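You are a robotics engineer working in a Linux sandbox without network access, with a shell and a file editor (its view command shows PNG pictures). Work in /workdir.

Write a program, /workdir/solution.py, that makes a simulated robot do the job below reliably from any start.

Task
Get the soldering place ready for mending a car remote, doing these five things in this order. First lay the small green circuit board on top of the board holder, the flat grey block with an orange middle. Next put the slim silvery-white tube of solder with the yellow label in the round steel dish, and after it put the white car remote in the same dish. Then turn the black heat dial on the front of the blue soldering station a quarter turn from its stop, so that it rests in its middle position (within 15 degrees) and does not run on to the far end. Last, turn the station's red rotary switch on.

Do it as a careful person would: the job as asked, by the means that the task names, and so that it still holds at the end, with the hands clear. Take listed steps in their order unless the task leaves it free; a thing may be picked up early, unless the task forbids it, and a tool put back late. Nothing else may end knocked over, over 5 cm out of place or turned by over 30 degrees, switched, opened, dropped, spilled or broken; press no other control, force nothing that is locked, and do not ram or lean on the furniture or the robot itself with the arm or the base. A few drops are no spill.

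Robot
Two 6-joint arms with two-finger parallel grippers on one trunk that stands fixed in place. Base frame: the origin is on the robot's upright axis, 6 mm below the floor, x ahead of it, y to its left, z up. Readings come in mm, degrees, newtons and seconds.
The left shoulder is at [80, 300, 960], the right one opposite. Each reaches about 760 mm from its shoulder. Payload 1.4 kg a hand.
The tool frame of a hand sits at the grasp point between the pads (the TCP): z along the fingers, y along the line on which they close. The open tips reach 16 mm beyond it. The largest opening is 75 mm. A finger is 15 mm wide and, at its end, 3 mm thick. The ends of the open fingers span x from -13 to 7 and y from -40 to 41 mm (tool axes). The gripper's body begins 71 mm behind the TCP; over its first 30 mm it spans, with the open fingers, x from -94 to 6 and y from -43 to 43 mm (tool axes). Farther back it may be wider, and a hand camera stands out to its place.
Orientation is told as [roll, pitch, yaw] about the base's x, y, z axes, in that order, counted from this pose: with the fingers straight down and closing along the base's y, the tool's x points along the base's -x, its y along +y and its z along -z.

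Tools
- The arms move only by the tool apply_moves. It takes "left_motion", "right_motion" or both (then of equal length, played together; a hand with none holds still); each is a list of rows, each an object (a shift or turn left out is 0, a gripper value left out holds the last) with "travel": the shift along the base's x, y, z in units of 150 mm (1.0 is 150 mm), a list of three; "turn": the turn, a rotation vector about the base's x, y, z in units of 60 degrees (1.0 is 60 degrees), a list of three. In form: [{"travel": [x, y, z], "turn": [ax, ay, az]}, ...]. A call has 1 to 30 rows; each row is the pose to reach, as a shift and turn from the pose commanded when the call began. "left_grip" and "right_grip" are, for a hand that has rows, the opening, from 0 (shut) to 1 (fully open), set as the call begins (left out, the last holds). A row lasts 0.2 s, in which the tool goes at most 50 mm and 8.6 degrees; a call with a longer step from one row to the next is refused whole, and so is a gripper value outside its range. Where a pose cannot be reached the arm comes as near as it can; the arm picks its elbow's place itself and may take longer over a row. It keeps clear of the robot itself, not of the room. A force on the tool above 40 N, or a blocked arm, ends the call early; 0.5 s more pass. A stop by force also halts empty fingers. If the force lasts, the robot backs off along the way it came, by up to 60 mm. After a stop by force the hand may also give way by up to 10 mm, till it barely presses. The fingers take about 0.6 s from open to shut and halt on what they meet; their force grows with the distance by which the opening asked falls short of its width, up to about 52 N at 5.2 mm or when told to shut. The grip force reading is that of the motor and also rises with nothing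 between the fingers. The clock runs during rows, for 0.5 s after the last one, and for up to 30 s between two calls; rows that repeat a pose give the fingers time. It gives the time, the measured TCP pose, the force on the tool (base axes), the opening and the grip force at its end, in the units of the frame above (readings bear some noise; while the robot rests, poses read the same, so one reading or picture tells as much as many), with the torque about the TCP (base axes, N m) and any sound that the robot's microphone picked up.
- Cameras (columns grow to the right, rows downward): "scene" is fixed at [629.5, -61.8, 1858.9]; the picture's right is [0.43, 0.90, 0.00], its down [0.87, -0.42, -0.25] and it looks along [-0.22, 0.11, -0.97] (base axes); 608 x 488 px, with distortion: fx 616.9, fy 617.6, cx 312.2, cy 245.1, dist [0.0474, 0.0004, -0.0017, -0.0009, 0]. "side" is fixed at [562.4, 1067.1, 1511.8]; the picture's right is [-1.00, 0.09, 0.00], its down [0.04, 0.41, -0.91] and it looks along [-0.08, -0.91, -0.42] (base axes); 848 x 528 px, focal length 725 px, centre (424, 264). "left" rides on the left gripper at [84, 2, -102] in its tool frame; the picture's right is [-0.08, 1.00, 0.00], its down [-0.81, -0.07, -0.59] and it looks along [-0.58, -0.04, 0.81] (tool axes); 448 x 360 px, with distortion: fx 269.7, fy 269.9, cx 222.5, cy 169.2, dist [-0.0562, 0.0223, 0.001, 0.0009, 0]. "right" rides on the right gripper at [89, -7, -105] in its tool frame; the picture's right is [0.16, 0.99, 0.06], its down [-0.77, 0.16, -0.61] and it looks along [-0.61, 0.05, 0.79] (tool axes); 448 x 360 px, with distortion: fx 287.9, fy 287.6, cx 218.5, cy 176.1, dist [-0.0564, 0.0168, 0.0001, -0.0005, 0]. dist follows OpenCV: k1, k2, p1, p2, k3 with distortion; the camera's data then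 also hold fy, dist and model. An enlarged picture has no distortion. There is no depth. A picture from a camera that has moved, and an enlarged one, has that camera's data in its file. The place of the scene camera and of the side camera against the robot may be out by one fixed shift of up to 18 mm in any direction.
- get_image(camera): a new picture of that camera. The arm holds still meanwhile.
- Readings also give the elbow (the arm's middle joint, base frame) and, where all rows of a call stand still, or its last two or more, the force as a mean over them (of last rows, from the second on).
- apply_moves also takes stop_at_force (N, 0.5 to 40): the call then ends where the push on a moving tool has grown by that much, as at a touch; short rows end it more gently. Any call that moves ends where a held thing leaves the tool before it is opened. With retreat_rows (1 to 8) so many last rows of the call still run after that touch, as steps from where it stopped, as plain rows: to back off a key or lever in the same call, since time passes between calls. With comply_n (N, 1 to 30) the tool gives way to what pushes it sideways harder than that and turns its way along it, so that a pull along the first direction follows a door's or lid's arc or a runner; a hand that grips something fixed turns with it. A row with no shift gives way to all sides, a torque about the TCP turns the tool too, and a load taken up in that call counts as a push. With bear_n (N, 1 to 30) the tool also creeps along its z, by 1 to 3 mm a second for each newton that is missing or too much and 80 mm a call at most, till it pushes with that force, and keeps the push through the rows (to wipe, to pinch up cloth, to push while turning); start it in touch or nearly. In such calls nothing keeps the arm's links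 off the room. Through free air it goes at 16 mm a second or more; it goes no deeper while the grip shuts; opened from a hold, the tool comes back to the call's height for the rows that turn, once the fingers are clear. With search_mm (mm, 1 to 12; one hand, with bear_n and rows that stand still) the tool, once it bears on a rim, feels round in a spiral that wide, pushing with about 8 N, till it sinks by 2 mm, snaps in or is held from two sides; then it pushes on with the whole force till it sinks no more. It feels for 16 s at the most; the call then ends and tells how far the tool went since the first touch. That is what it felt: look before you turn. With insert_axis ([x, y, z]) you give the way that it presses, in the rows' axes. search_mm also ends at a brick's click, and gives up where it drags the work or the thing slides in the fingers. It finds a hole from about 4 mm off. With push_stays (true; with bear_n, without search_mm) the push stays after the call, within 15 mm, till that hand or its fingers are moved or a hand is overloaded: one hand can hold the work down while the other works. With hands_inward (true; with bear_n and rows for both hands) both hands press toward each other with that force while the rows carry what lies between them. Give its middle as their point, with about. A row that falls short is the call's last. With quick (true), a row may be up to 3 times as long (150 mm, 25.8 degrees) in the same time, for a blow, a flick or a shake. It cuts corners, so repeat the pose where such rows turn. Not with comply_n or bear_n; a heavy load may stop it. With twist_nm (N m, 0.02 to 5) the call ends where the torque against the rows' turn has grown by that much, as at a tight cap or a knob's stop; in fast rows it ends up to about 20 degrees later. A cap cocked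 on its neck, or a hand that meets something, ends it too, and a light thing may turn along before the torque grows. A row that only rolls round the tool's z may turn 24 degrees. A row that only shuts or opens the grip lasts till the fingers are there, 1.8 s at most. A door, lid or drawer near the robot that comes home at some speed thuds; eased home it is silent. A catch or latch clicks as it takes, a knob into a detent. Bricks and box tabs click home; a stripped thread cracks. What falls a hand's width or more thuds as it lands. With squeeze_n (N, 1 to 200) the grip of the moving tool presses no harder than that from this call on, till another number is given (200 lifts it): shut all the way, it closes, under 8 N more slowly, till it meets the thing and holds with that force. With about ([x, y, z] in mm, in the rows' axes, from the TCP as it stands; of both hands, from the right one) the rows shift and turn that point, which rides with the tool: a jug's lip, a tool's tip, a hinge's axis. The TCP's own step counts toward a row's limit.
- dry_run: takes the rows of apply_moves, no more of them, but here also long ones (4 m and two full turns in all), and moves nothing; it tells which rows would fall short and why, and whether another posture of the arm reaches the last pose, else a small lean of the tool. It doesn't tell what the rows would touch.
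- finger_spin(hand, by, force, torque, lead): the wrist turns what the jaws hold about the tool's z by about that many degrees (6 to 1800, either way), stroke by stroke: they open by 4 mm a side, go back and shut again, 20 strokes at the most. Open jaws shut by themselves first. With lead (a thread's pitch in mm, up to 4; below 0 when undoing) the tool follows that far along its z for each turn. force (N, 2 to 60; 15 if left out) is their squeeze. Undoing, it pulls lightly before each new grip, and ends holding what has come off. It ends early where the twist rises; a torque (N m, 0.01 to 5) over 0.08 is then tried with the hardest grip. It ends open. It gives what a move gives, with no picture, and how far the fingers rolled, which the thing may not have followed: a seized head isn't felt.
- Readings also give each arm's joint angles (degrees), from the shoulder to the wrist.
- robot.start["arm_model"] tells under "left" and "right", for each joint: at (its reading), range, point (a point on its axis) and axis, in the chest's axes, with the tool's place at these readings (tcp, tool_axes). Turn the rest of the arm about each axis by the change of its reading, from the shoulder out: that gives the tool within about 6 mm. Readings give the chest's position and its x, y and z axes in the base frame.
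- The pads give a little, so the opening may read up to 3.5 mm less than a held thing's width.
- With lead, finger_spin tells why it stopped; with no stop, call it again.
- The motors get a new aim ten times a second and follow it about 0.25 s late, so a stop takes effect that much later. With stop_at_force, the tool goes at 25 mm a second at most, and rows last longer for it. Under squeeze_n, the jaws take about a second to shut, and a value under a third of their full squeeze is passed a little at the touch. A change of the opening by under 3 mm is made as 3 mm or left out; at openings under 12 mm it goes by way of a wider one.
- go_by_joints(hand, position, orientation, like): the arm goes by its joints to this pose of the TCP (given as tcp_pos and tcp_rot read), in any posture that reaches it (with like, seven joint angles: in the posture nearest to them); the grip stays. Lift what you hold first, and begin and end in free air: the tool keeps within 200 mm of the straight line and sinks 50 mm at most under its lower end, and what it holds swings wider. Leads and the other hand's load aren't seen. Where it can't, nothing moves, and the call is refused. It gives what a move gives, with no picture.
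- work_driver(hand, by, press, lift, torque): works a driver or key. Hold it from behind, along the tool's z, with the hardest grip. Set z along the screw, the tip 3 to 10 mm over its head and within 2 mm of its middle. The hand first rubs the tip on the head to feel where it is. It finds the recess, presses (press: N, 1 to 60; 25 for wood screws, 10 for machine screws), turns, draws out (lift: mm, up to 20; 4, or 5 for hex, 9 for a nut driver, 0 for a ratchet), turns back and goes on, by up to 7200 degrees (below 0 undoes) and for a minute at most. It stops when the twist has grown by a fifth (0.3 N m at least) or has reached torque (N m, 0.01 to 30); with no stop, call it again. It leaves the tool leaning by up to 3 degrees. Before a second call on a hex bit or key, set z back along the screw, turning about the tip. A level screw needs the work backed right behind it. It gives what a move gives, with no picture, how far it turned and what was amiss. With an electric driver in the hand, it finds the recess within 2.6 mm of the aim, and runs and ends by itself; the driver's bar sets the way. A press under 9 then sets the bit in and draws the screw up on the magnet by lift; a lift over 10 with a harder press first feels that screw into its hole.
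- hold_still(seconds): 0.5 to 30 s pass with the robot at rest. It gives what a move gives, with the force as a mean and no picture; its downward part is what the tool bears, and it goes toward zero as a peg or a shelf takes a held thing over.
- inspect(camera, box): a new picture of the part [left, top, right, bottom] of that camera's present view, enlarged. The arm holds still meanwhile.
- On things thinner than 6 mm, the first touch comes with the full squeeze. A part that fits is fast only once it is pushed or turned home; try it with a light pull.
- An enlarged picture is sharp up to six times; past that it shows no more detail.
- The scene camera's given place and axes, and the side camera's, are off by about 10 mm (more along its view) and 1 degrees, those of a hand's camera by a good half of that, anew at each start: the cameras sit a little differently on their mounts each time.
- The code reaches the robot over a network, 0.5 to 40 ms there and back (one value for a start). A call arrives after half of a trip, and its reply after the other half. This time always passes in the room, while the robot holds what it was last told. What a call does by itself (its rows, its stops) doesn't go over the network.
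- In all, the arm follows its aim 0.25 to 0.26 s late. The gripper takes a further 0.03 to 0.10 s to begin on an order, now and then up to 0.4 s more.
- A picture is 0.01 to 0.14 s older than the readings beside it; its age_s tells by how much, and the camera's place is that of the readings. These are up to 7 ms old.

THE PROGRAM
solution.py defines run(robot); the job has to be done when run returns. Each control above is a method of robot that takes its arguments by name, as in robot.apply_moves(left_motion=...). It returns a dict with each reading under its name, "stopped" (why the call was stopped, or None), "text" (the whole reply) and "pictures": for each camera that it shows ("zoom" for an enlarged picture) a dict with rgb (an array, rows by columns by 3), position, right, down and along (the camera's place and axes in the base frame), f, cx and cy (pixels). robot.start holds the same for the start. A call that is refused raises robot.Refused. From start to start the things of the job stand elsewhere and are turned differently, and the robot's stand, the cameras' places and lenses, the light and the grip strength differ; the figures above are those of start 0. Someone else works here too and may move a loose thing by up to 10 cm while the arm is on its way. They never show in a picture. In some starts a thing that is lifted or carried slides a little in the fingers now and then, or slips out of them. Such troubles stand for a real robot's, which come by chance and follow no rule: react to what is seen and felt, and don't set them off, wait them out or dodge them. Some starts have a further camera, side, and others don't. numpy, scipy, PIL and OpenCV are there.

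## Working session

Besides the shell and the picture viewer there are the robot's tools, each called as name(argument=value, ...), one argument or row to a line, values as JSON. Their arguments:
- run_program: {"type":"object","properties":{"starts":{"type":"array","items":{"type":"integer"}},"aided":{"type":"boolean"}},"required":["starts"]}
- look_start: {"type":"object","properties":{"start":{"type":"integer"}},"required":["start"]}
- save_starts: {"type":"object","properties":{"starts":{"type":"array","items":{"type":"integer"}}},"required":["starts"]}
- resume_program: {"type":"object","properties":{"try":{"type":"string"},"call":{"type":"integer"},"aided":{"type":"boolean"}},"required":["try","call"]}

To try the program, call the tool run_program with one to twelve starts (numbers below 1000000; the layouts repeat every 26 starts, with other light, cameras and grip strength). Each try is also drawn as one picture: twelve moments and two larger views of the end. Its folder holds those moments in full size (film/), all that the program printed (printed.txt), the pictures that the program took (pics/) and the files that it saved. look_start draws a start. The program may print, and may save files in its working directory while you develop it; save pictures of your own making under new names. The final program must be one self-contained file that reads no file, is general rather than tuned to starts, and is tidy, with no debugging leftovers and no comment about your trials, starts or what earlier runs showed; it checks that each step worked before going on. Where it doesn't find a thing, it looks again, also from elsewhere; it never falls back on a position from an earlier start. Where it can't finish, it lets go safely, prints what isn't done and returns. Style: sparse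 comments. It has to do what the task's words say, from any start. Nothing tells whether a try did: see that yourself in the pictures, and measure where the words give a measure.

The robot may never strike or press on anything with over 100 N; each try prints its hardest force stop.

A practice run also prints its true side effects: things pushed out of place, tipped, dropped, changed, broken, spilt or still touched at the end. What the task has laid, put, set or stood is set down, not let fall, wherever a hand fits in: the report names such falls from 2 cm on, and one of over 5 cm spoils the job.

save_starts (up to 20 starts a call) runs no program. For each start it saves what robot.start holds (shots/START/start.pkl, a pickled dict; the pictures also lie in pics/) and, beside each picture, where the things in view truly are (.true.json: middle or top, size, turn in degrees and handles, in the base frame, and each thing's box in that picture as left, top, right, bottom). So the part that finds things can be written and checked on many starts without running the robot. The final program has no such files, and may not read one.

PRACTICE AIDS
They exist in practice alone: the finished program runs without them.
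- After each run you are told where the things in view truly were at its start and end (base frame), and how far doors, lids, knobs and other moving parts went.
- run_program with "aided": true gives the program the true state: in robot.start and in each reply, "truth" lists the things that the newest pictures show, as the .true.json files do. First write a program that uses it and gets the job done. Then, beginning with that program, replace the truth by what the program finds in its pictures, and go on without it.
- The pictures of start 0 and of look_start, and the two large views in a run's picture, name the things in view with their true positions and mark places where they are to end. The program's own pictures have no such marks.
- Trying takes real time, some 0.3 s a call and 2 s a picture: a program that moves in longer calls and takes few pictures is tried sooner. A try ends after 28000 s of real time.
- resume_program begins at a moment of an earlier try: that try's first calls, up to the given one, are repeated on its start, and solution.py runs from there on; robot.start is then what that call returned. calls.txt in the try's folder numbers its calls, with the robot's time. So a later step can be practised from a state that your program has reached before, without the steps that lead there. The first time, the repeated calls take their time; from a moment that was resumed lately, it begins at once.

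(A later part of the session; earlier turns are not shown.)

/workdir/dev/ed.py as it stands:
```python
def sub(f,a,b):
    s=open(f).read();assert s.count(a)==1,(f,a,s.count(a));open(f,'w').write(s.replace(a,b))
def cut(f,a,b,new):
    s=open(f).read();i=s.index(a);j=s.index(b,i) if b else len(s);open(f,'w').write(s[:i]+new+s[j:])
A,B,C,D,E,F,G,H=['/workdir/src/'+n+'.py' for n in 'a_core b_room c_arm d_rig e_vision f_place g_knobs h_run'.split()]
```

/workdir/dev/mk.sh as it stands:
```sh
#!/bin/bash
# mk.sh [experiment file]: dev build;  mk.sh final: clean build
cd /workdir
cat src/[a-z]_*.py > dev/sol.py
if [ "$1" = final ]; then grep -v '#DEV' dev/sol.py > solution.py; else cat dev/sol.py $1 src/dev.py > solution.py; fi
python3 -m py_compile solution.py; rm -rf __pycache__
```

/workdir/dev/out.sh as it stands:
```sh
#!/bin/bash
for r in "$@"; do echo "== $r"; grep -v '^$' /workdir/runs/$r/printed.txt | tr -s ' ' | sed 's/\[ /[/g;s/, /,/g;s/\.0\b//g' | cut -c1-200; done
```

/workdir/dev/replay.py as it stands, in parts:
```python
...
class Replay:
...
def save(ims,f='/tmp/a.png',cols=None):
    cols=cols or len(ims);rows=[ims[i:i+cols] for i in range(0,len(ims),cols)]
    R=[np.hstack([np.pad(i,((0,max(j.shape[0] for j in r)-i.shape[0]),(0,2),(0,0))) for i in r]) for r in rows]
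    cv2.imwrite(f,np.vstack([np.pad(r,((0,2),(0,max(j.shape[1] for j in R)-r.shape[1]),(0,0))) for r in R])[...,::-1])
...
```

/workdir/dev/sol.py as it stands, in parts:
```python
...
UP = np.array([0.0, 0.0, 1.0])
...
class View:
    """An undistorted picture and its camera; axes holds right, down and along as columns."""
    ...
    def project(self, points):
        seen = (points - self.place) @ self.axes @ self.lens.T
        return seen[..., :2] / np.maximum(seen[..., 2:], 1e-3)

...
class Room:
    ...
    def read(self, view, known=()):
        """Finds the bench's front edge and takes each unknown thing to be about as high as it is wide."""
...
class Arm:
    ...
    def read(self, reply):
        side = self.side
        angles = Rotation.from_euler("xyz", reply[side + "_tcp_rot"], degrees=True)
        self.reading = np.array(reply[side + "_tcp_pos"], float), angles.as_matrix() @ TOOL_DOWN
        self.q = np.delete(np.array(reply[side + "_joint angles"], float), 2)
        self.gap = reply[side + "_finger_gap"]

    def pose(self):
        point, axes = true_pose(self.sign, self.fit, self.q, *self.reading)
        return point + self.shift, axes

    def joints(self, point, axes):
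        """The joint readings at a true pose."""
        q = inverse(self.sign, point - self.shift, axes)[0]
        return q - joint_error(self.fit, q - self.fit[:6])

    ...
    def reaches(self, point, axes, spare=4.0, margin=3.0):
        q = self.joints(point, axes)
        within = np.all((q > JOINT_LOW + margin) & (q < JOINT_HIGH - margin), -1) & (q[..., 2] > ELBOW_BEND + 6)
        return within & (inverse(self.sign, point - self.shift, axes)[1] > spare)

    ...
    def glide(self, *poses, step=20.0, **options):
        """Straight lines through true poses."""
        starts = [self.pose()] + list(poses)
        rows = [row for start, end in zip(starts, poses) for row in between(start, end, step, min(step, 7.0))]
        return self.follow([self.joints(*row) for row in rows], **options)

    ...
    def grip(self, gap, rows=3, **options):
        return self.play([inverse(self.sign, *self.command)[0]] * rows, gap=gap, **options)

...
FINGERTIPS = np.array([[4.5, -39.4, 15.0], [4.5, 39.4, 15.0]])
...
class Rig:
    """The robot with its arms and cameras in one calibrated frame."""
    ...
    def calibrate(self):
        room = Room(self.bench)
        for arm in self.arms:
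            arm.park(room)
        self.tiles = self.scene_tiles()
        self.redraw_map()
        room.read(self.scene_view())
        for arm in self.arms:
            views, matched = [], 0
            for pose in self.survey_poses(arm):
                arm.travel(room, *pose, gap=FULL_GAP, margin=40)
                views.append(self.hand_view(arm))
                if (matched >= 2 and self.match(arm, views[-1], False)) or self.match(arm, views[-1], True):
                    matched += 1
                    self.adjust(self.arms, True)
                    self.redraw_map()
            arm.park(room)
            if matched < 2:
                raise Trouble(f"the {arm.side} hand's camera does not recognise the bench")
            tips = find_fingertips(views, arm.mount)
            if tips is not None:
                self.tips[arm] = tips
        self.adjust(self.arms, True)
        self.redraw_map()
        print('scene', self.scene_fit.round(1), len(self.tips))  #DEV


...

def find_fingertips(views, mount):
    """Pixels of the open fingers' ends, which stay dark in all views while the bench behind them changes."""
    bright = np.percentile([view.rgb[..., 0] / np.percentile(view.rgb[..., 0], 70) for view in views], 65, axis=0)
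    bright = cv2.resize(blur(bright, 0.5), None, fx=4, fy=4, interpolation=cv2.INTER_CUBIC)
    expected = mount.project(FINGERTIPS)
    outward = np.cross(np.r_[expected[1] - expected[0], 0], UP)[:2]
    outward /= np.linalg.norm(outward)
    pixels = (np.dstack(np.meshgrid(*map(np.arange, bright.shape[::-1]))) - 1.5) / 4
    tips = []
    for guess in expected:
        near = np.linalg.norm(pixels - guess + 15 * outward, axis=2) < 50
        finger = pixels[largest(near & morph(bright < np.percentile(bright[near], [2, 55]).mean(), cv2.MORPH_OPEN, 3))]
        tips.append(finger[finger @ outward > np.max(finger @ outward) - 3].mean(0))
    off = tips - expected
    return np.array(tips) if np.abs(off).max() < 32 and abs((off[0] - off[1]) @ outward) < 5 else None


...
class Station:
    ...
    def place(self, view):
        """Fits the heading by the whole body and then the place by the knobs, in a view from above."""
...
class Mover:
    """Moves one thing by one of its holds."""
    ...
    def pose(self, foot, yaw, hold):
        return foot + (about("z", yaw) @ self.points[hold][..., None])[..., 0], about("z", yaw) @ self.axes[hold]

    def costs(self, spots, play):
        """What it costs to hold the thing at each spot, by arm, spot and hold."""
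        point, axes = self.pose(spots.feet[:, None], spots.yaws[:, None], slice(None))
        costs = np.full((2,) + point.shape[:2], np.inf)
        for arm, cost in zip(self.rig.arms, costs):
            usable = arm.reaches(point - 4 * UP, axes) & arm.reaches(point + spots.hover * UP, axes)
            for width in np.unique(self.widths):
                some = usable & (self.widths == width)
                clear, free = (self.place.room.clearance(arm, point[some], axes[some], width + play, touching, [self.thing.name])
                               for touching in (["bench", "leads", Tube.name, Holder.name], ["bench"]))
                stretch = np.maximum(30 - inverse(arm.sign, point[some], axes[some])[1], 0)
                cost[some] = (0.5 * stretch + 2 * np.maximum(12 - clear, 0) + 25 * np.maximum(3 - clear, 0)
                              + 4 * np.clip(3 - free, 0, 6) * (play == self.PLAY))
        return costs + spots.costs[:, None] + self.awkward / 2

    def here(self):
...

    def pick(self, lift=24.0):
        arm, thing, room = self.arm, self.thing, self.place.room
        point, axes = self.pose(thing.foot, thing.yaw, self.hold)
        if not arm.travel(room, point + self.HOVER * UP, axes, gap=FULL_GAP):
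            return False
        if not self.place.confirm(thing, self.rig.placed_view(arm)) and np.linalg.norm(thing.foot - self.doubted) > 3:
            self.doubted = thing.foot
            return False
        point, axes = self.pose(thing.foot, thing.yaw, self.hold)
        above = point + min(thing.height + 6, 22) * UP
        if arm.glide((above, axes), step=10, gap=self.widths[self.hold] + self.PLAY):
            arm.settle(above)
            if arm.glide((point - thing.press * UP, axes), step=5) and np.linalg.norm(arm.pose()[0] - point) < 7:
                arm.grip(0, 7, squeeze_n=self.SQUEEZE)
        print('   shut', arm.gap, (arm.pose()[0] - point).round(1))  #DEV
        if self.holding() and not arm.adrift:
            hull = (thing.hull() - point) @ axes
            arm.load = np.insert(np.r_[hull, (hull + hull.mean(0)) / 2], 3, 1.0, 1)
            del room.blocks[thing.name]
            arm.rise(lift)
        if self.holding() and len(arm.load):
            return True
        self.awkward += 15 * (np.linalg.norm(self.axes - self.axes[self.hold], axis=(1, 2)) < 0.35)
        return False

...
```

View /workdir/runs/027_start203/film.png

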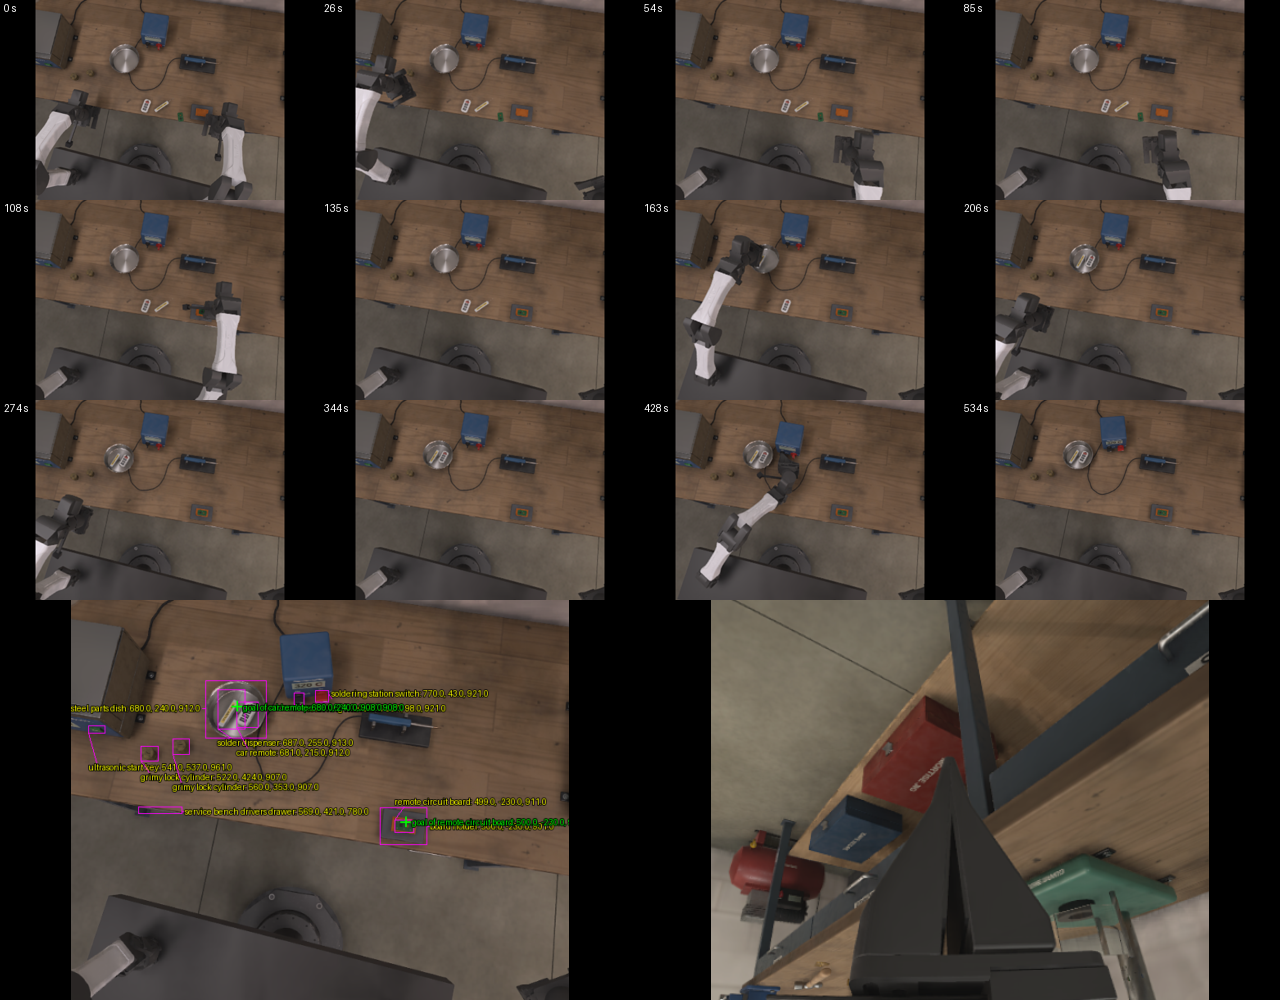

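```bash
cd /workdir && dev/out.sh 027_start207 | sed -n '1,/checkpoint 1/p' | cut -c1-150; dev/out.sh 027_start205 | sed -n '1,/checkpoint 1/p' | cut -c1-150; for s in 189 191 198 204; do echo == $s; dev/out.sh 027_start$s | sed -n '/checkpoint 2/,/checkpoint 3/p' | cut -c1-130; done
```

```text
== 027_start207
 travel lift 10 clear -13
 strayed [-0.07 1.59 -2.54 1.18 -0.24 -0.04]
scene [-2.8 -1.5 14.8 -0.5 -0.2 -1.1 2.4] 1
checkpoint 0 45
plan circuit board right cost 3 z [0.21 0. -0.98] None
 strayed [0.27 1.57 -2.16 1.43 -0.1 -0.31]
 confirm circuit board 0.94 [-0.4 2. 0. ] -0.1
 shut 0 [-0.4 -0.6 -8. ]
plan circuit board right cost 8 z [0.5 0. -0.87] None
 confirm circuit board 0.93 [-0. -0.4 0. ] -0.3
 shut 0 [0.1 0. -7.1]
plan circuit board right cost 18 z [0.21 0. -0.98] None
 confirm circuit board 0.94 [-0.1 0.6 0. ] -0.1
 shut 42 [-1.1 -0.4 -6.9]
plan circuit board right cost 20 z [0. 0. -1.] None
 confirm circuit board 0.86 [-0.7 -0.8 0. ] 0.5
 shut 0 [-0.1 0.8 -4.3]
plan circuit board right cost 22 z [-0. -0.1 -0.99] None
 strayed [0.25 0.22 0.88 3.53 0.34 0.64]
 confirm circuit board 0.95 [0.2 -0.5 0. ] 0.1
 shut 0 [-0.9 -0.7 -4.4]
plan circuit board right cost 22 z [0.5 0. -0.87] None
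 confirm circuit board 0.94 [0.2 -0.4 0. ] 0.4
 shut 0 [0.8 -0.4 -5.8]
plan circuit board right cost 24 z [-0. -0.31 -0.95] None
 confirm circuit board 0.92 [-1.1 -0.1 0. ] -1.8
 settle [0.9 -1.1 3.9]
 shut 42.8 [0.1 -0.8 -7. ]
 carry cost 12
 confirm board holder 0 [-1.9 -1.3 0. ] -0.7
 fit board holder None
 carry cost 12
 confirm board holder 0 [-1.4 -0.9 0. ] 0
 set down [-0.2 0.7 0.6] 42.8
 rubbed [-3.4 1.5 -6.7]
 fit circuit board 0.96 [486.25 -193.88 916.45] 24.67 [44. 26.] [-2. 0.2 -11.5]
 fit circuit board 0.95 [485.8 -193.15 921.45] 24.8 [44. 26.] [-0.5 0.7 5. ]
checkpoint 1 186
== 027_start205
 travel lift 10 clear -10
scene [3.4 -2.7 -16.2 0. -0.1 -0. 1.1] 2
checkpoint 0 45
plan circuit board right cost 6 z [0.31 -0. -0.95] None
 confirm circuit board 0.97 [-0.4 0.1 0. ] 0
 shut 24.8 [-0.3 -0.7 -0.8]
 carry cost 2
 confirm board holder 0 [-1.1 0.2 0. ] -0.1
 fit board holder None
 carry cost 1029
 carry cost 2
 set down [1. -0. 1.2] 24.8
plan circuit board right cost 26 z [-0. -0.41 -0.91] None
 confirm circuit board 0.95 [-0.1 1.4 0. ] -0.5
 shut 42.8 [-0.9 1.4 -0.5]
 carry cost 13
 confirm board holder 0.94 [1.8 1.7 0. ] 0.4
 set down [-0.1 0.6 -2.4] 42.8
 rubbed [1.5 -0.4 2.3]
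 fit circuit board 0.99 [550.71 -230.93 915.07] 120.4 [44. 26.] [-0. -0.2 -11.5]
 fit circuit board 0.99 [550.76 -230.76 920.07] 120.43 [44. 26.] [0.1 0.2 5. ]
checkpoint 1 103
== 189
checkpoint 2 130
plan car remote left cost 14 z [0.5 0. -0.87] None
 confirm car remote 0.56 [587. -1159.4 0. ] 297.2
 fit car remote 0.95 [500.04 60.5 894.35] 111.14 [65. 34.] [16.9 73.2 0. ]
plan car remote left cost 40 z [0.5 0.09 -0.86] None
 confirm car remote 0.92 [-0.4 -0.5 0. ] 2.6
 shut 32.5 [1.3 -0.3 2.7]
 carry cost 20
 confirm steel dish 0.93 [-1.1 -0.3 0. ] 0
 settle [0.6 -1.3 -4.5]
 set down [1.9 -0.3 4.3] 32
checkpoint 3 167
== 191
checkpoint 2 106
plan car remote left cost 41 z [-0.74 0.07 -0.67] None
 confirm car remote 0.55 [-37.9 44.5 0. ] 33.1
plan car remote left cost 41 z [-0.74 0.07 -0.67] None
 confirm car remote 0.53 [-45.9 28.8 0. ] 70.7
 shut 31.5 [0.7 -0.2 -0.7]
 carry cost 20
 confirm steel dish 0.86 [6.6 -2.7 0. ] 0
 set down [1. -0.8 4.3] 31.2
 fit car remote 1 [645.18 36.84 910.63] 165 [65. 34.] [1.2 -5.2 0. ]
checkpoint 3 142
== 198
checkpoint 2 101
plan car remote left cost 23 z [0.59 0. -0.81] None
 confirm car remote 0.5 [-64. 3.6 0. ] 78.7
plan car remote left cost 23 z [0.59 0. -0.81] None
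 confirm car remote 0.5 [-63.9 -0.3 0. ] 77.8
 shut 31.5 [-0.2 0.2 -0.2]
 carry cost 23
 match left False [0.46 0.51 2722. ] None
 confirm steel dish 0.48 [-55.7 -6.9 0. ] 0
 fit steel dish None
 carry cost 25
 confirm steel dish 0.98 [0.2 -1.4 0. ] 0
 set down [-0.4 0.3 0.1] 31.5
checkpoint 3 141
== 204
checkpoint 2 106
plan car remote left cost 13 z [0.5 0. -0.87] None
 confirm car remote 0.82 [21. -68.3 0. ] 1.1
 fit car remote 0.97 [415.12 138.61 896.29] -59.91 [65. 34.] [21.2 -66.9 0. ]
plan car remote left cost 14 z [0.5 0. -0.87] None
 confirm car remote 0.94 [-0.3 -0.5 0. ] 0.2
 shut 31.6 [0.3 0. -1.6]
 carry cost 10
 strayed [-0.03 1.34 -2.16 0.89 0.47 0.6 ]
 confirm steel dish 0.93 [1.4 -1.7 0. ] 0
 set down [0.9 0.1 1.2] 31.6
checkpoint 3 144
```

```bash
cd /workdir && for d in runs/02[0157]_*; do echo -n "$(basename $d) "; dev/out.sh $(basename $d) | sed -n '1,/checkpoint 1/p' | grep -E '^scene|shut|rubbed' | tr '\n' ' ' | cut -c1-170; echo; done; cat dev/pics.py; cat dev/replay.py | head -60
```

```text
020_start104 scene [0.3 2.1 -23.7 -0. -0.1 0.6 6.5] 2  shut 24.9 [0. -0.3 -0.9] 

020_start106 scene [20.6 26.7 -25. 0.4 -0.2 1.4 -2.1] 2  shut 24.9 [-1.3 0.4 -0.7] 

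020_start111 scene [10. -12.6 -14.2 -0.4 0.1 0.1 -7.3] 2  shut 25 [1. -0. -0.8] 

020_start114 scene [2.2 8. -2.6 -0.1 0.2 0.1 6.6] 2  shut 42.9 [3.6 1.8 -0.1] 

020_start120 scene [13.4 -3.4 -24. 0.3 -0.5 -1.4 -4. ] 2  shut 42.8 [0.6 0.8 -0.3] 

020_start123 scene [-26.9 1. 5.4 0.2 0.6 0.8 10.6] 2  shut 24.8 [1.7 1.3 0.9] 

021_start131 scene [-5. -11.2 -10.5 -0.5 0. -1.3 1.1] 2  shut 24.8 [1.1 1.1 -1.2] 

021_start133 scene [-3.8 -11.5 -11.9 0.1 -0. -2.2 4.2] 2  shut 42.8 [-0.7 0.3 -0.5] 

021_start134 scene [-4.3 6.9 -3.3 0.2 0.3 2.6 5.4] 2  shut 42.9 [-0. 0.1 0.2] 

021_start135 scene [6.1 5.6 -21.8 0.1 -0. -0.5 -5.2] 2  shut 24.9 [-1.2 1.3 0.1] 

021_start136 scene [29.2 13.4 2.6 0.2 0.5 3. -6.4] 2  shut 25 [0.2 0.2 0.2] 

021_start139 scene [-6.5 -10.9 10. 0.1 0. -1.1 -2.5] 2  shut 24.8 [-0.2 -0.7 -1.1] 

021_start142 scene [10.8 1.2 -21.4 -0.5 -0.1 0.9 0.9] 2  shut 42.9 [-0.6 0.5 -1.1] 

021_start144 scene [-4.3 -11.1 -23.6 -0.3 -0.1 -1. 8.4] 2  shut 24.9 [-1.1 0.2 -0.7] 

021_start145 scene [26.5 5.3 -10.4 0.2 -0.4 0.1 9.1] 2  shut 24.9 [0.8 0.6 0.2] 

021_start148 scene [9.6 8. -4.3 -0.2 -0.3 1.9 7.8] 2  shut 25 [1.3 -0.2 -0.7] 

021_start149 scene [-0.2 1. 18.5 0.3 0.3 0.3 12.6] 2  shut 24.8 [1.6 1.1 -0.4] 

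021_start151 scene [-1.4 -12. -23.2 -0.4 0.4 0.3 -2.2] 2  shut 25 [0.2 0.8 -1.6] 

025_start160 scene [9.9 -0.7 -12.9 -0.4 0.2 2.4 5. ] 2  shut 43 [1.7 -0.8 -0.1]  rubbed [0. 0.6 0.6] 

025_start164 scene [-1.8 0. -12.5 0.6 0.2 -0.3 3.3] 2  shut 24.8 [-1. 0.5 0.5]  rubbed [-0.3 0.2 1.9] 

025_start167 scene [11.6 -4. -27.5 0.4 -0.6 -3.8 -4.1] 2  shut 25 [-0.9 0. -0.3]  rubbed [-0.3 -1.8 1.6] 

025_start168 scene [-10.7 4.9 -19.3 0.4 1. 0.3 -0.5] 2  shut 42.8 [-0.4 -0.3 -1.1]  rubbed [-0.4 -1. 2.3] 

025_start169 scene [5.4 0. -22. 0. -0.2 -1.8 -3.9] 2  shut 42.8 [0.1 0.4 -0.1]  rubbed [1.2 -0.8 2.2] 

025_start170 scene [-15.7 0.7 -27.1 -0. 0.3 0.2 7.5] 2  shut 24.8 [-0.6 -0.6 -1. ]  rubbed [-0.8 0.6 1.3] 

025_start173 scene [11.4 0.4 7.9 0.4 -0.4 0.1 12.8] 2  shut 24.9 [0.5 0.8 -0.8]  rubbed [-2. 0. 1.] 

025_start174 scene [-10.5 3.2 -8.6 -0.4 0.2 1.6 12.7] 2  shut 25 [0.8 -0. 0.1]  rubbed [1. -1.3 1.9] 

025_start175 scene [-5.9 4.9 1.7 -0.3 0.8 0.1 8.1] 2  shut 25 [0.7 -0.6 -0.9]  rubbed [-0.7 0.4 2.2] 

025_start180 scene [6.9 1.3 -21. -0.5 -0.1 2.2 7. ] 2  shut 24.8 [0.9 -0.2 -0.2]  rubbed [-0.1 0.4 2.1] 

027_start184 scene [23.8 29.5 -12.9 0.8 -0.4 2.8 -4. ] 2  shut 25.2 [-2.1 -0.2 0.1]  rubbed [2. -0. 2.4] 

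027_start189 scene [-0.3 -7. -10.5 0.3 0.2 0.3 -5.6] 2  shut 24.9 [1.1 -0.7 -0.9]  rubbed [0.5 -0.8 2.2] 

027_start191 scene [5.4 -8.2 -25.6 -0.2 -0.6 -1.4 -3.4] 2  shut 25 [-0.6 -0.6 -0.9]  rubbed [0.7 0.1 2. ] 

027_start192 scene [-2.2 -4.1 -17.2 -0.1 -0.3 -0.4 15.7] 2  shut 42.9 [1.8 1.4 -0.8]  rubbed [-1.2 -1.9 1.4] 

027_start197 scene [2.8 14.8 -7.4 -0.4 -0.1 0. 5.6] 2  shut 24.8 [0.2 0.5 0.2]  rubbed [0.6 0.1 1.2] 

027_start198 scene [5. 0.8 -19.1 0.1 -0.4 -0.1 -0.9] 2  shut 42.8 [0.7 0. 0.1]  rubbed [-0.8 -1.3 -0.1] 

027_start201 scene [-9.6 1.5 -20.2 -0.1 0.9 -0.1 9.5] 2  shut 24.9 [2.3 1.1 1. ]  rubbed [1. -2. 2.4] 

027_start202 scene [-3.2 6.2 10.2 0.2 0.2 -0. -6.9] 2  shut 25 [-1. -0.4 -0.3]  rubbed [-0.5 -1. 1.5] 

027_start203 scene [-2.6 1.2 7.1 -0. -0.2 -1.1 -3.4] 2  shut 25.2 [-0.7 0.8 -1.8]  rubbed [1.4 0.8 -0.8] 

027_start204 scene [-4.5 -19.8 -20.6 -0.4 -0.3 -2.1 -3.7] 2  shut 24.9 [0.6 -1.6 0.5]  rubbed [-0.5 -0.3 1.8] 

027_start205 scene [3.4 -2.7 -16.2 0. -0.1 -0. 1.1] 2  shut 24.8 [-0.3 -0.7 -0.8]  shut 42.8 [-0.9 1.4 -0.5]  rubbed [1.5 -0.4 2.3] 

027_start207 scene [-2.8 -1.5 14.8 -0.5 -0.2 -1.1 2.4] 1  shut 0 [-0.4 -0.6 -8. ]  shut 0 [0.1 0. -7.1]  shut 42 [-1.1 -0.4 -6.9]  shut 0 [-0.1 0.8 -4.3]  shut 0 [-0.9 -0.7 -4.4]  shu

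from replay import *
import sys
ims=[]
for a in sys.argv[3:]:
    run,ids=a.split(':');log=Replay(run).log
    if '-' in ids: lo,hi=map(int,ids.split('-'));ids=[i for i in range(lo,min(hi+1,len(log))) if log[i][0] in('inspect','get_image')]
    else: ids=map(int,ids.split(','))
    for i in ids:
        im=list(log[i][2]['pictures'].values())[0]['rgb'];w=int(sys.argv[2]);im=cv2.resize(np.array(im,np.uint8),(w,w*im.shape[0]//im.shape[1]),interpolation=cv2.INTER_AREA)
        cv2.putText(im,f'{run[-4:]}:{i}',(2,12),0,.45,(0,255,255));ims.append(im)
save(ims,'/tmp/a.png',int(sys.argv[1]))
import pickle,numpy as np,io,contextlib
from sol import *
np.set_printoptions(suppress=True,linewidth=200,precision=2)
class Replay:
    Refused=KeyError
    def __init__(s,run):
        s.log=pickle.load(open(f'/workdir/runs/{run}/log.pkl','rb'));s.start=s.log[0][2];s.i=0
    def __getattr__(s,name):
        def call(**kw):
            s.i+=1
            if s.log[s.i][0]!=name: raise RuntimeError(f'replay diverged at {s.i}: {name} vs {s.log[s.i][0]}')
            return s.log[s.i][2]
        return call
def views(run,scene_fit,fits):
    """every picture of a run with its calibrated camera"""
    r=Replay(run);rig=Rig(r);rig.scene_fit=scene_fit
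    for a,f in zip(rig.arms,fits): a.fit=f
    out=[]
    for i,(n,kw,o) in enumerate(r.log):
        if 'left_tcp_pos' in o:
            for a in rig.arms: a.read(o)
        if n in('get_image','inspect'):
            c=kw['camera'];v=View(list(o['pictures'].values())[0])
            if c=='scene': v=v.moved(scene_fit)
            elif c!='side': v=rig.mounted(rig.arms[c=='right'],v)
            v.cam=c;v.i=i;v.zoom=n=='inspect';v.poses=[a.pose() for a in rig.arms];v.gaps=[a.gap for a in rig.arms];v.truth={t['name']:t for t in o.get('truth') or []}
            out.append(v)
    return rig,out
def rect(v,o,ex,ey,x0,x1,y0,y1,s,step=10):
    H=v.lens@v.axes.T@np.c_[ex/s,ey/s,o+x0*ex+y0*ey-v.place]
    im=cv2.warpPerspective(v.rgb,H,(int((x1-x0)*s),int((y1-y0)*s)),flags=cv2.INTER_LINEAR|cv2.WARP_INVERSE_MAP)
    im=np.clip(im*1.7,0,255).astype(np.uint8);g=im.copy()
    for x in range(int(np.ceil(x0/step))*step,x1,step):
        cv2.line(g,(int((x-x0)*s),0),(int((x-x0)*s),9999),(255,255,0) if x else (255,0,0));cv2.putText(im,str(x),(int((x-x0)*s),10),0,.33,(255,255,255))
    for y in range(int(np.ceil(y0/step))*step,y1,step):
        cv2.line(g,(0,int((y-y0)*s)),(9999,int((y-y0)*s)),(255,255,0) if y else (255,0,0));cv2.putText(im,str(y),(0,int((y-y0)*s)),0,.33,(255,255,255))
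    return cv2.addWeighted(im,.75,g,.25,0)
def save(ims,f='/tmp/a.png',cols=None):
    cols=cols or len(ims);rows=[ims[i:i+cols] for i in range(0,len(ims),cols)]
    R=[np.hstack([np.pad(i,((0,max(j.shape[0] for j in r)-i.shape[0]),(0,2),(0,0))) for i in r]) for r in rows]
    cv2.imwrite(f,np.vstack([np.pad(r,((0,2),(0,max(j.shape[1] for j in R)-r.shape[1]),(0,0))) for r in R])[...,::-1])
def restore(run,tag):
    import sol
    class U(pickle.Unpickler):
        def persistent_load(s,n): return None if n=='ROBOT' else getattr(sol,n)
    return U(open(f'/workdir/runs/{run}/ckpt_{tag}.pkl','rb')).load()
```

```bash
cd /workdir/dev && cat > ft.py <<'EOF'
from replay import *
import sys,glob,os
def cal_views(run):
    r=Replay(run);rig=Rig(r);out={}
    for a in rig.arms:
        vs=[View(o['pictures'][a.side]) for n,kw,o in r.log[:50] if n=='get_image' and kw['camera']==a.side][:6]
        out[a.side]=(vs,a.mount)
    return out
if __name__=='__main__':
    f='/workdir/data/calviews.pkl';D=pickle.load(open(f,'rb')) if os.path.exists(f) else {}
    for d in sorted(glob.glob('/workdir/runs/0[2-9]*')):
        run=os.path.basename(d)
        if run not in D and os.path.exists(d+'/ckpt_0.pkl'): D[run]=cal_views(run)
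    pickle.dump(D,open(f,'wb'))
    ims=[]
    for side in('left','right'):
        vs,m=D['027_start207'][side];t=find_fingertips(vs,m);print(side,t,m.project(FINGERTIPS))
        if t is None:
            b=np.percentile([v.rgb[...,0]/np.percentile(v.rgb[...,0],70) for v in vs],65,axis=0)
            im=np.dstack([np.clip(b*200,0,255).astype(np.uint8)]*3).copy()
            for p in m.project(FINGERTIPS): cv2.circle(im,tuple(int(x) for x in p),3,(255,0,0))
            ims=[v.rgb for v in vs][:5]+[im]
    save(ims,cols=3)
EOF
python3 ft.py
```

```text
left [[184.45 168.36]
 [346.79 152.31]] [[185.46 160.6 ]
 [346.87 145.94]]
right None [[134.98 160.48]
 [272.42 176.02]]
```

View /tmp/a.png

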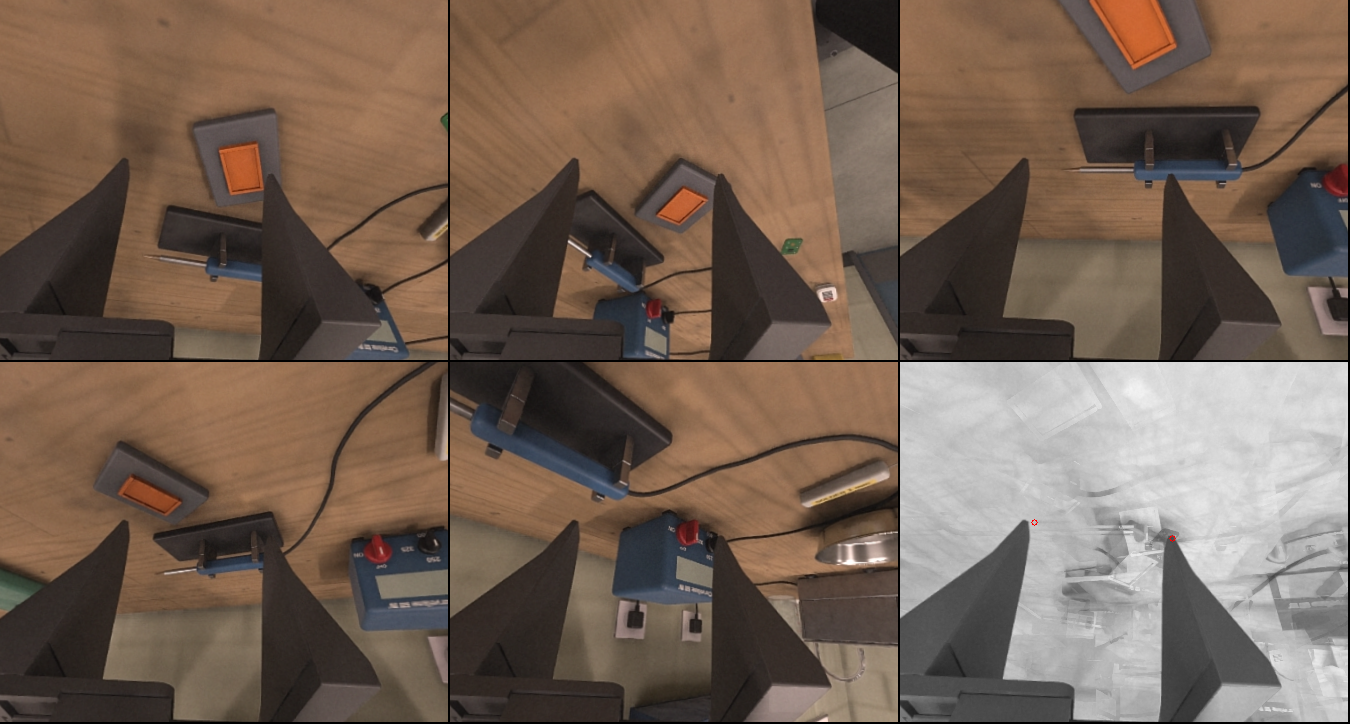

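```bash
cd /workdir/dev && cat > ft2.py <<'EOF'
from replay import *
import inspect,sol
D=pickle.load(open('/workdir/data/calviews.pkl','rb'))
src=inspect.getsource(find_fingertips).replace('views, mount)','views, mount, P)').replace(', 65, axis',', P, axis')
exec(src,sol.__dict__)
R={}
for P in (65,80,90,100):
    R[P]=np.array([(lambda t: np.full((2,2),np.nan) if t is None else t)(sol.find_fingertips(*D[r][s],P)) for r in D for s in D[r]])
    d=(R[P]-R[65]).reshape(-1,4)
    print(P,len(d),'fail',np.isnan(R[P][:,0,0]).sum(),'mean',np.nanmean(d,0),'std',np.nanstd(d,0),'max',np.nanmax(np.abs(d),0))
names=[(r,s) for r in D for s in D[r]]
d=np.abs(R[100]-R[65]).reshape(-1,4).max(1)
for k in np.argsort(-np.nan_to_num(d,nan=99))[:6]: print(names[k],[R[P][k].ravel().round(1) for P in R])
EOF
python3 ft2.py
```

```text
65 80 fail 1 mean [0. 0. 0. 0.] std [0. 0. 0. 0.] max [0. 0. 0. 0.]
80 80 fail 1 mean [-0.02  0.05 -0.   -0.01] std [0.12 0.15 0.09 0.12] max [0.68 0.73 0.4  0.73]
90 80 fail 1 mean [-0.01  0.05 -0.    0.  ] std [0.15 0.18 0.1  0.16] max [0.68 0.76 0.4  0.84]
100 80 fail 0 mean [-0.02  0.05  0.    0.03] std [0.26 0.24 0.12 0.22] max [1.83 1.31 0.44 1.03]
('027_start207', 'right') [array([nan, nan, nan, nan]), array([nan, nan, nan, nan]), array([nan, nan, nan, nan]), array([124.1, 159.4, 268.1, 173.8])]
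('021_start136', 'left') [array([156.9, 150.6, 295.4, 132.8]), array([156.9, 150.6, 295.4, 132.7]), array([156.4, 151.2, 295.4, 132.8]), array([155.1, 151.9, 295.5, 132.8])]
('025_start160', 'right') [array([175.6, 152.8, 335. , 165. ]), array([175.7, 152.8, 334.6, 165.7]), array([175.7, 152.8, 334.8, 165.8]), array([175.7, 152.8, 334.8, 166. ])]
('021_start135', 'left') [array([136.8, 147.9, 303. , 149.4]), array([136.7, 147.9, 303. , 149.6]), array([136.8, 148.3, 302.9, 150.1]), array([136.8, 148.6, 302.9, 150.4])]
('027_start204', 'left') [array([132.4, 135.8, 296.1, 134.1]), array([132.7, 136.6, 296.2, 134.1]), array([132.7, 136.6, 296.4, 133.9]), array([132.8, 136.6, 296.5, 134. ])]
('027_start205', 'right') [array([134.3, 155.5, 284.8, 177.5]), array([133.7, 155.8, 284.8, 177.5]), array([133.7, 155.8, 284.8, 177.5]), array([133.7, 155.8, 284.7, 177.6])]
```

```bash
cd /workdir/dev && cat > dbg1.py <<'EOF'
from replay import *
import sol
r=Replay('027_start205');r.truth={}
sol.checkpoint=lambda *a:None
oc=sol.Mover.carry
def carry(self,spots):
    h=self.place.holder
    print('CARRY',r.i,h.foot,h.yaw,h.size,self.arm.shift,self.arm.fit,self.costs(spots,6)[self.rig.arms.index(self.arm),:,self.hold][:12].round(),list(self.place.room.blocks))
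    p,a=self.pose(spots.feet[:12],spots.yaws[:12],self.hold)
    print(self.arm.joints(p,a)[[0,6]],self.arm.joints(p+28*UP,a)[[0,6]])
    if len(spots.feet)>12: raise SystemExit
    return oc(self,spots)
sol.Mover.carry=carry
sol.run(r)
EOF
python3 dbg1.py
```

```text
   travel lift 10.0 clear -10.0
scene [  3.4  -2.7 -16.2   0.   -0.1  -0.    1.1] 2
plan circuit board right cost 6.0 z [ 0.31 -0.   -0.95] None
   confirm circuit board 0.97 [-0.4  0.1  0. ] 0.0
   shut 24.8 [-0.3 -0.7 -0.8]
CARRY 58 [ 549.96 -231.6   901.07] -59.310936310043246 [53.07 39.61] [-0.16 -0.38 -0.1 ] [-0.29 -0.32 -0.27 -0.19 -1.13 -0.21  0.39  0.04  0.05 -4.39  1.41  1.5   0.75 -0.38 -0.04] [ 2. inf inf inf inf inf inf inf inf inf inf inf] ['leads', 'small things', 'large things', 'machines', 'soldering station', 'steel dish', 'board holder', 'solder tube', 'car remote']
[[  18.94   46.06   53.41   77.01  108.73 -102.42]
 [  -0.96   67.29   17.64  105.13   75.93   56.97]] [[  18.94   47.59   44.26   84.62  108.73 -102.42]
 [  -0.96   64.71   17.64  107.73   75.93   56.97]]
   carry cost 2.0
   confirm board holder 0.0 [-1.1  0.2  0. ] -0.1
   fit board holder None
CARRY 64 [ 549.46 -231.31  901.07] -62.15839834560728 [53.07 39.61] [ 0.66 -0.58  0.34] [-0.31 -0.23 -0.2  -0.33 -1.17 -0.23  0.22  0.13  0.17 -4.34  1.59  1.32  0.82 -0.33 -0.02] [  inf   inf   inf   inf   inf 1029.   inf   inf   inf   inf   inf   inf] ['leads', 'small things', 'large things', 'machines', 'soldering station', 'steel dish', 'board holder', 'solder tube', 'car remote']
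[[ 19.18  47.8   50.45  79.31 108.94 -99.2 ]
 [ -1.14  67.21  17.52 104.76  75.54  59.68]] [[ 19.18  49.75  40.49  87.32 108.94 -99.2 ]
 [ -1.14  64.59  17.52 107.37  75.54  59.68]]
   carry cost 1029.0
CARRY 64 [ 549.46 -231.31  901.07] -62.15839834560728 [53.07 39.61] [ 0.66 -0.58  0.34] [-0.31 -0.23 -0.2  -0.33 -1.17 -0.23  0.22  0.13  0.17 -4.34  1.59  1.32  0.82 -0.33 -0.02] [inf inf inf inf  2. inf inf inf inf inf inf  2.] ['leads', 'small things', 'large things', 'machines', 'soldering station', 'steel dish', 'board holder', 'solder tube', 'car remote']
[[  42.68   23.79   95.57   47.65  103.19 -138.83]
 [  29.16   70.37   17.52  108.45   82.6    27.88]] [[  42.68   22.46   90.94   53.61  103.19 -138.83]
 [  29.16   67.72   17.52  111.1    82.6    27.88]]
```

```bash
cd /workdir && cat > /tmp/ed2.py <<'EOF'
exec(open('dev/ed.py').read())
sub(D,"""            tips = find_fingertips(views, arm.mount)
            if tips is not None:
                self.tips[arm] = tips
""","""            for percentile in (80, 100):
                tips = find_fingertips(views, arm.mount, percentile)
                if tips is not None:
                    self.tips.setdefault(arm, tips)
""")
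sub(D,"def find_fingertips(views, mount):","def find_fingertips(views, mount, percentile):")
sub(D,"for view in views], 65, axis=0)","for view in views], percentile, axis=0)")
sub(F,"""        for arm, cost in zip(self.rig.arms, costs):
            usable = arm.reaches(point - 4 * UP, axes) & arm.reaches(point + spots.hover * UP, axes)
""","""        low, high = point - 4 * UP, point + spots.hover * UP
        for arm, cost in zip(self.rig.arms, costs):
            usable = arm.reaches(low, axes, 2, 1) & arm.reaches(high, axes, 0, -1)
""")
sub(F,"""                              + 4 * np.clip(3 - free, 0, 6) * (play == self.PLAY))
""","""                              + 4 * np.clip(3 - free, 0, 6) * (play == self.PLAY))
            cost += self.GOOD * ~(arm.reaches(low, axes) & arm.reaches(high, axes))
""")
sub(F,"""            if arm.glide((point - thing.press * UP, axes), step=5) and np.linalg.norm(arm.pose()[0] - point) < 7:
                arm.grip(0, 7, squeeze_n=self.SQUEEZE)
""","""            if self.descend():
                arm.grip(0, 7, squeeze_n=self.SQUEEZE)
""")
sub(F,"""    def pick(self, lift=24.0):
""","""    def descend(self):
        \"\"\"Lowers the fingers round the thing; if they sink past where the bench should be, all holds go lower.\"\"\"
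        for _ in range(3):
            point, axes = self.pose(self.thing.foot, self.thing.yaw, self.hold)
            if not self.arm.glide((point - self.thing.press * UP, axes), step=5):
                return False
            error = self.arm.pose()[0] - point
            if error[2] > -2.5 or self.thing.hollow:
                break
            self.points[:, 2] += error[2]
        return np.linalg.norm(error) < 7

    def pick(self, lift=24.0):
""")
EOF
python3 /tmp/ed2.py && dev/mk.sh && cd dev && python3 smoke.py 4 2>&1 | grep -E 'plan|Error|Trace|Gave|shut' | cut -c1-160; cat mc.py
```

```text
plan circuit board right cost 23.0 z [-0.   -0.21 -0.98] None
   shut 44.0 [  0.    0.  -10.5]
plan solder tube right cost 24.0 z [ 0.74  0.   -0.67] None
   shut 16.0 [-0.  0. -1.]
plan car remote left cost 37.0 z [-0.67  0.   -0.74] None
   shut 34.0 [-0.  -0.  -0.5]
   shut 4.0 [ 0. -0.  0.]
   shut 4.0 [0. 0. 0.]
from p1 import *
from multiprocessing import Pool
def one(i):
    out=[]
    pl=setup(i)
    for nm,tn,bn in(('board','board','holder'),('holder','board','holder'),('tube','tube','dish'),('dish','tube','dish'),('remote','remote','dish'),('dish','remote','dish')):
        mv,thing,base=(getattr(pl,n) for n in(nm,tn,bn))
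        if len(sys.argv)>1 and nm not in sys.argv[1:]: continue
        if tn=='remote' and pl.tube not in pl.stowed:
            m=Mover(pl,pl.tube);sp=m.spots_on(pl.dish);k=m.costs(sp,6).min((0,2)).argmin();pl.tube.foot,pl.tube.yaw=sp.feet[k],sp.yaws[k];pl.stowed[pl.tube]=pl.dish,pl.tube.foot-pl.dish.foot;pl.enter_stowed()
        f0=mv.foot
        for a in range(i*7%60,360,60):
            mv.foot=f0+88*heading(a)
            if mv.foot[0]<370 or pl.room.distance(np.r_[mv.hull(),[mv.foot]],['bench',mv.name]+[t.name for t in pl.stowed]).min()<8: continue
            pl.room.enter(mv);pl.enter_stowed();b=io.StringIO()
            with contextlib.redirect_stdout(b):
                try: Mover(pl,thing).plan(base);w=b.getvalue().split();c=min(float(w[1]),float(w[3])) if w[0]=='relay' else float(w[w.index('cost')+1])
                except Trouble: c=np.inf
            out.append((nm+'/'+tn,i,mv.foot[:2].round(),round(mv.yaw),c))
        mv.foot=f0;pl.room.enter(mv);pl.enter_stowed()
    return out
if __name__=='__main__':
    R=sum(Pool(2).map(one,range(26)),[])
    for nm in sorted({r[0] for r in R}):
        c=np.array([r[-1] for r in R if r[0]==nm]);print(nm,len(c),'>100:',(c>100).sum(),'>200:',(c>200).sum(),'>420:',(c>420).sum())
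        print('   ',*[f'{r[1]}:{r[2]}{r[3]}={r[4]}' for r in R if r[0]==nm and r[-1]>200])
```

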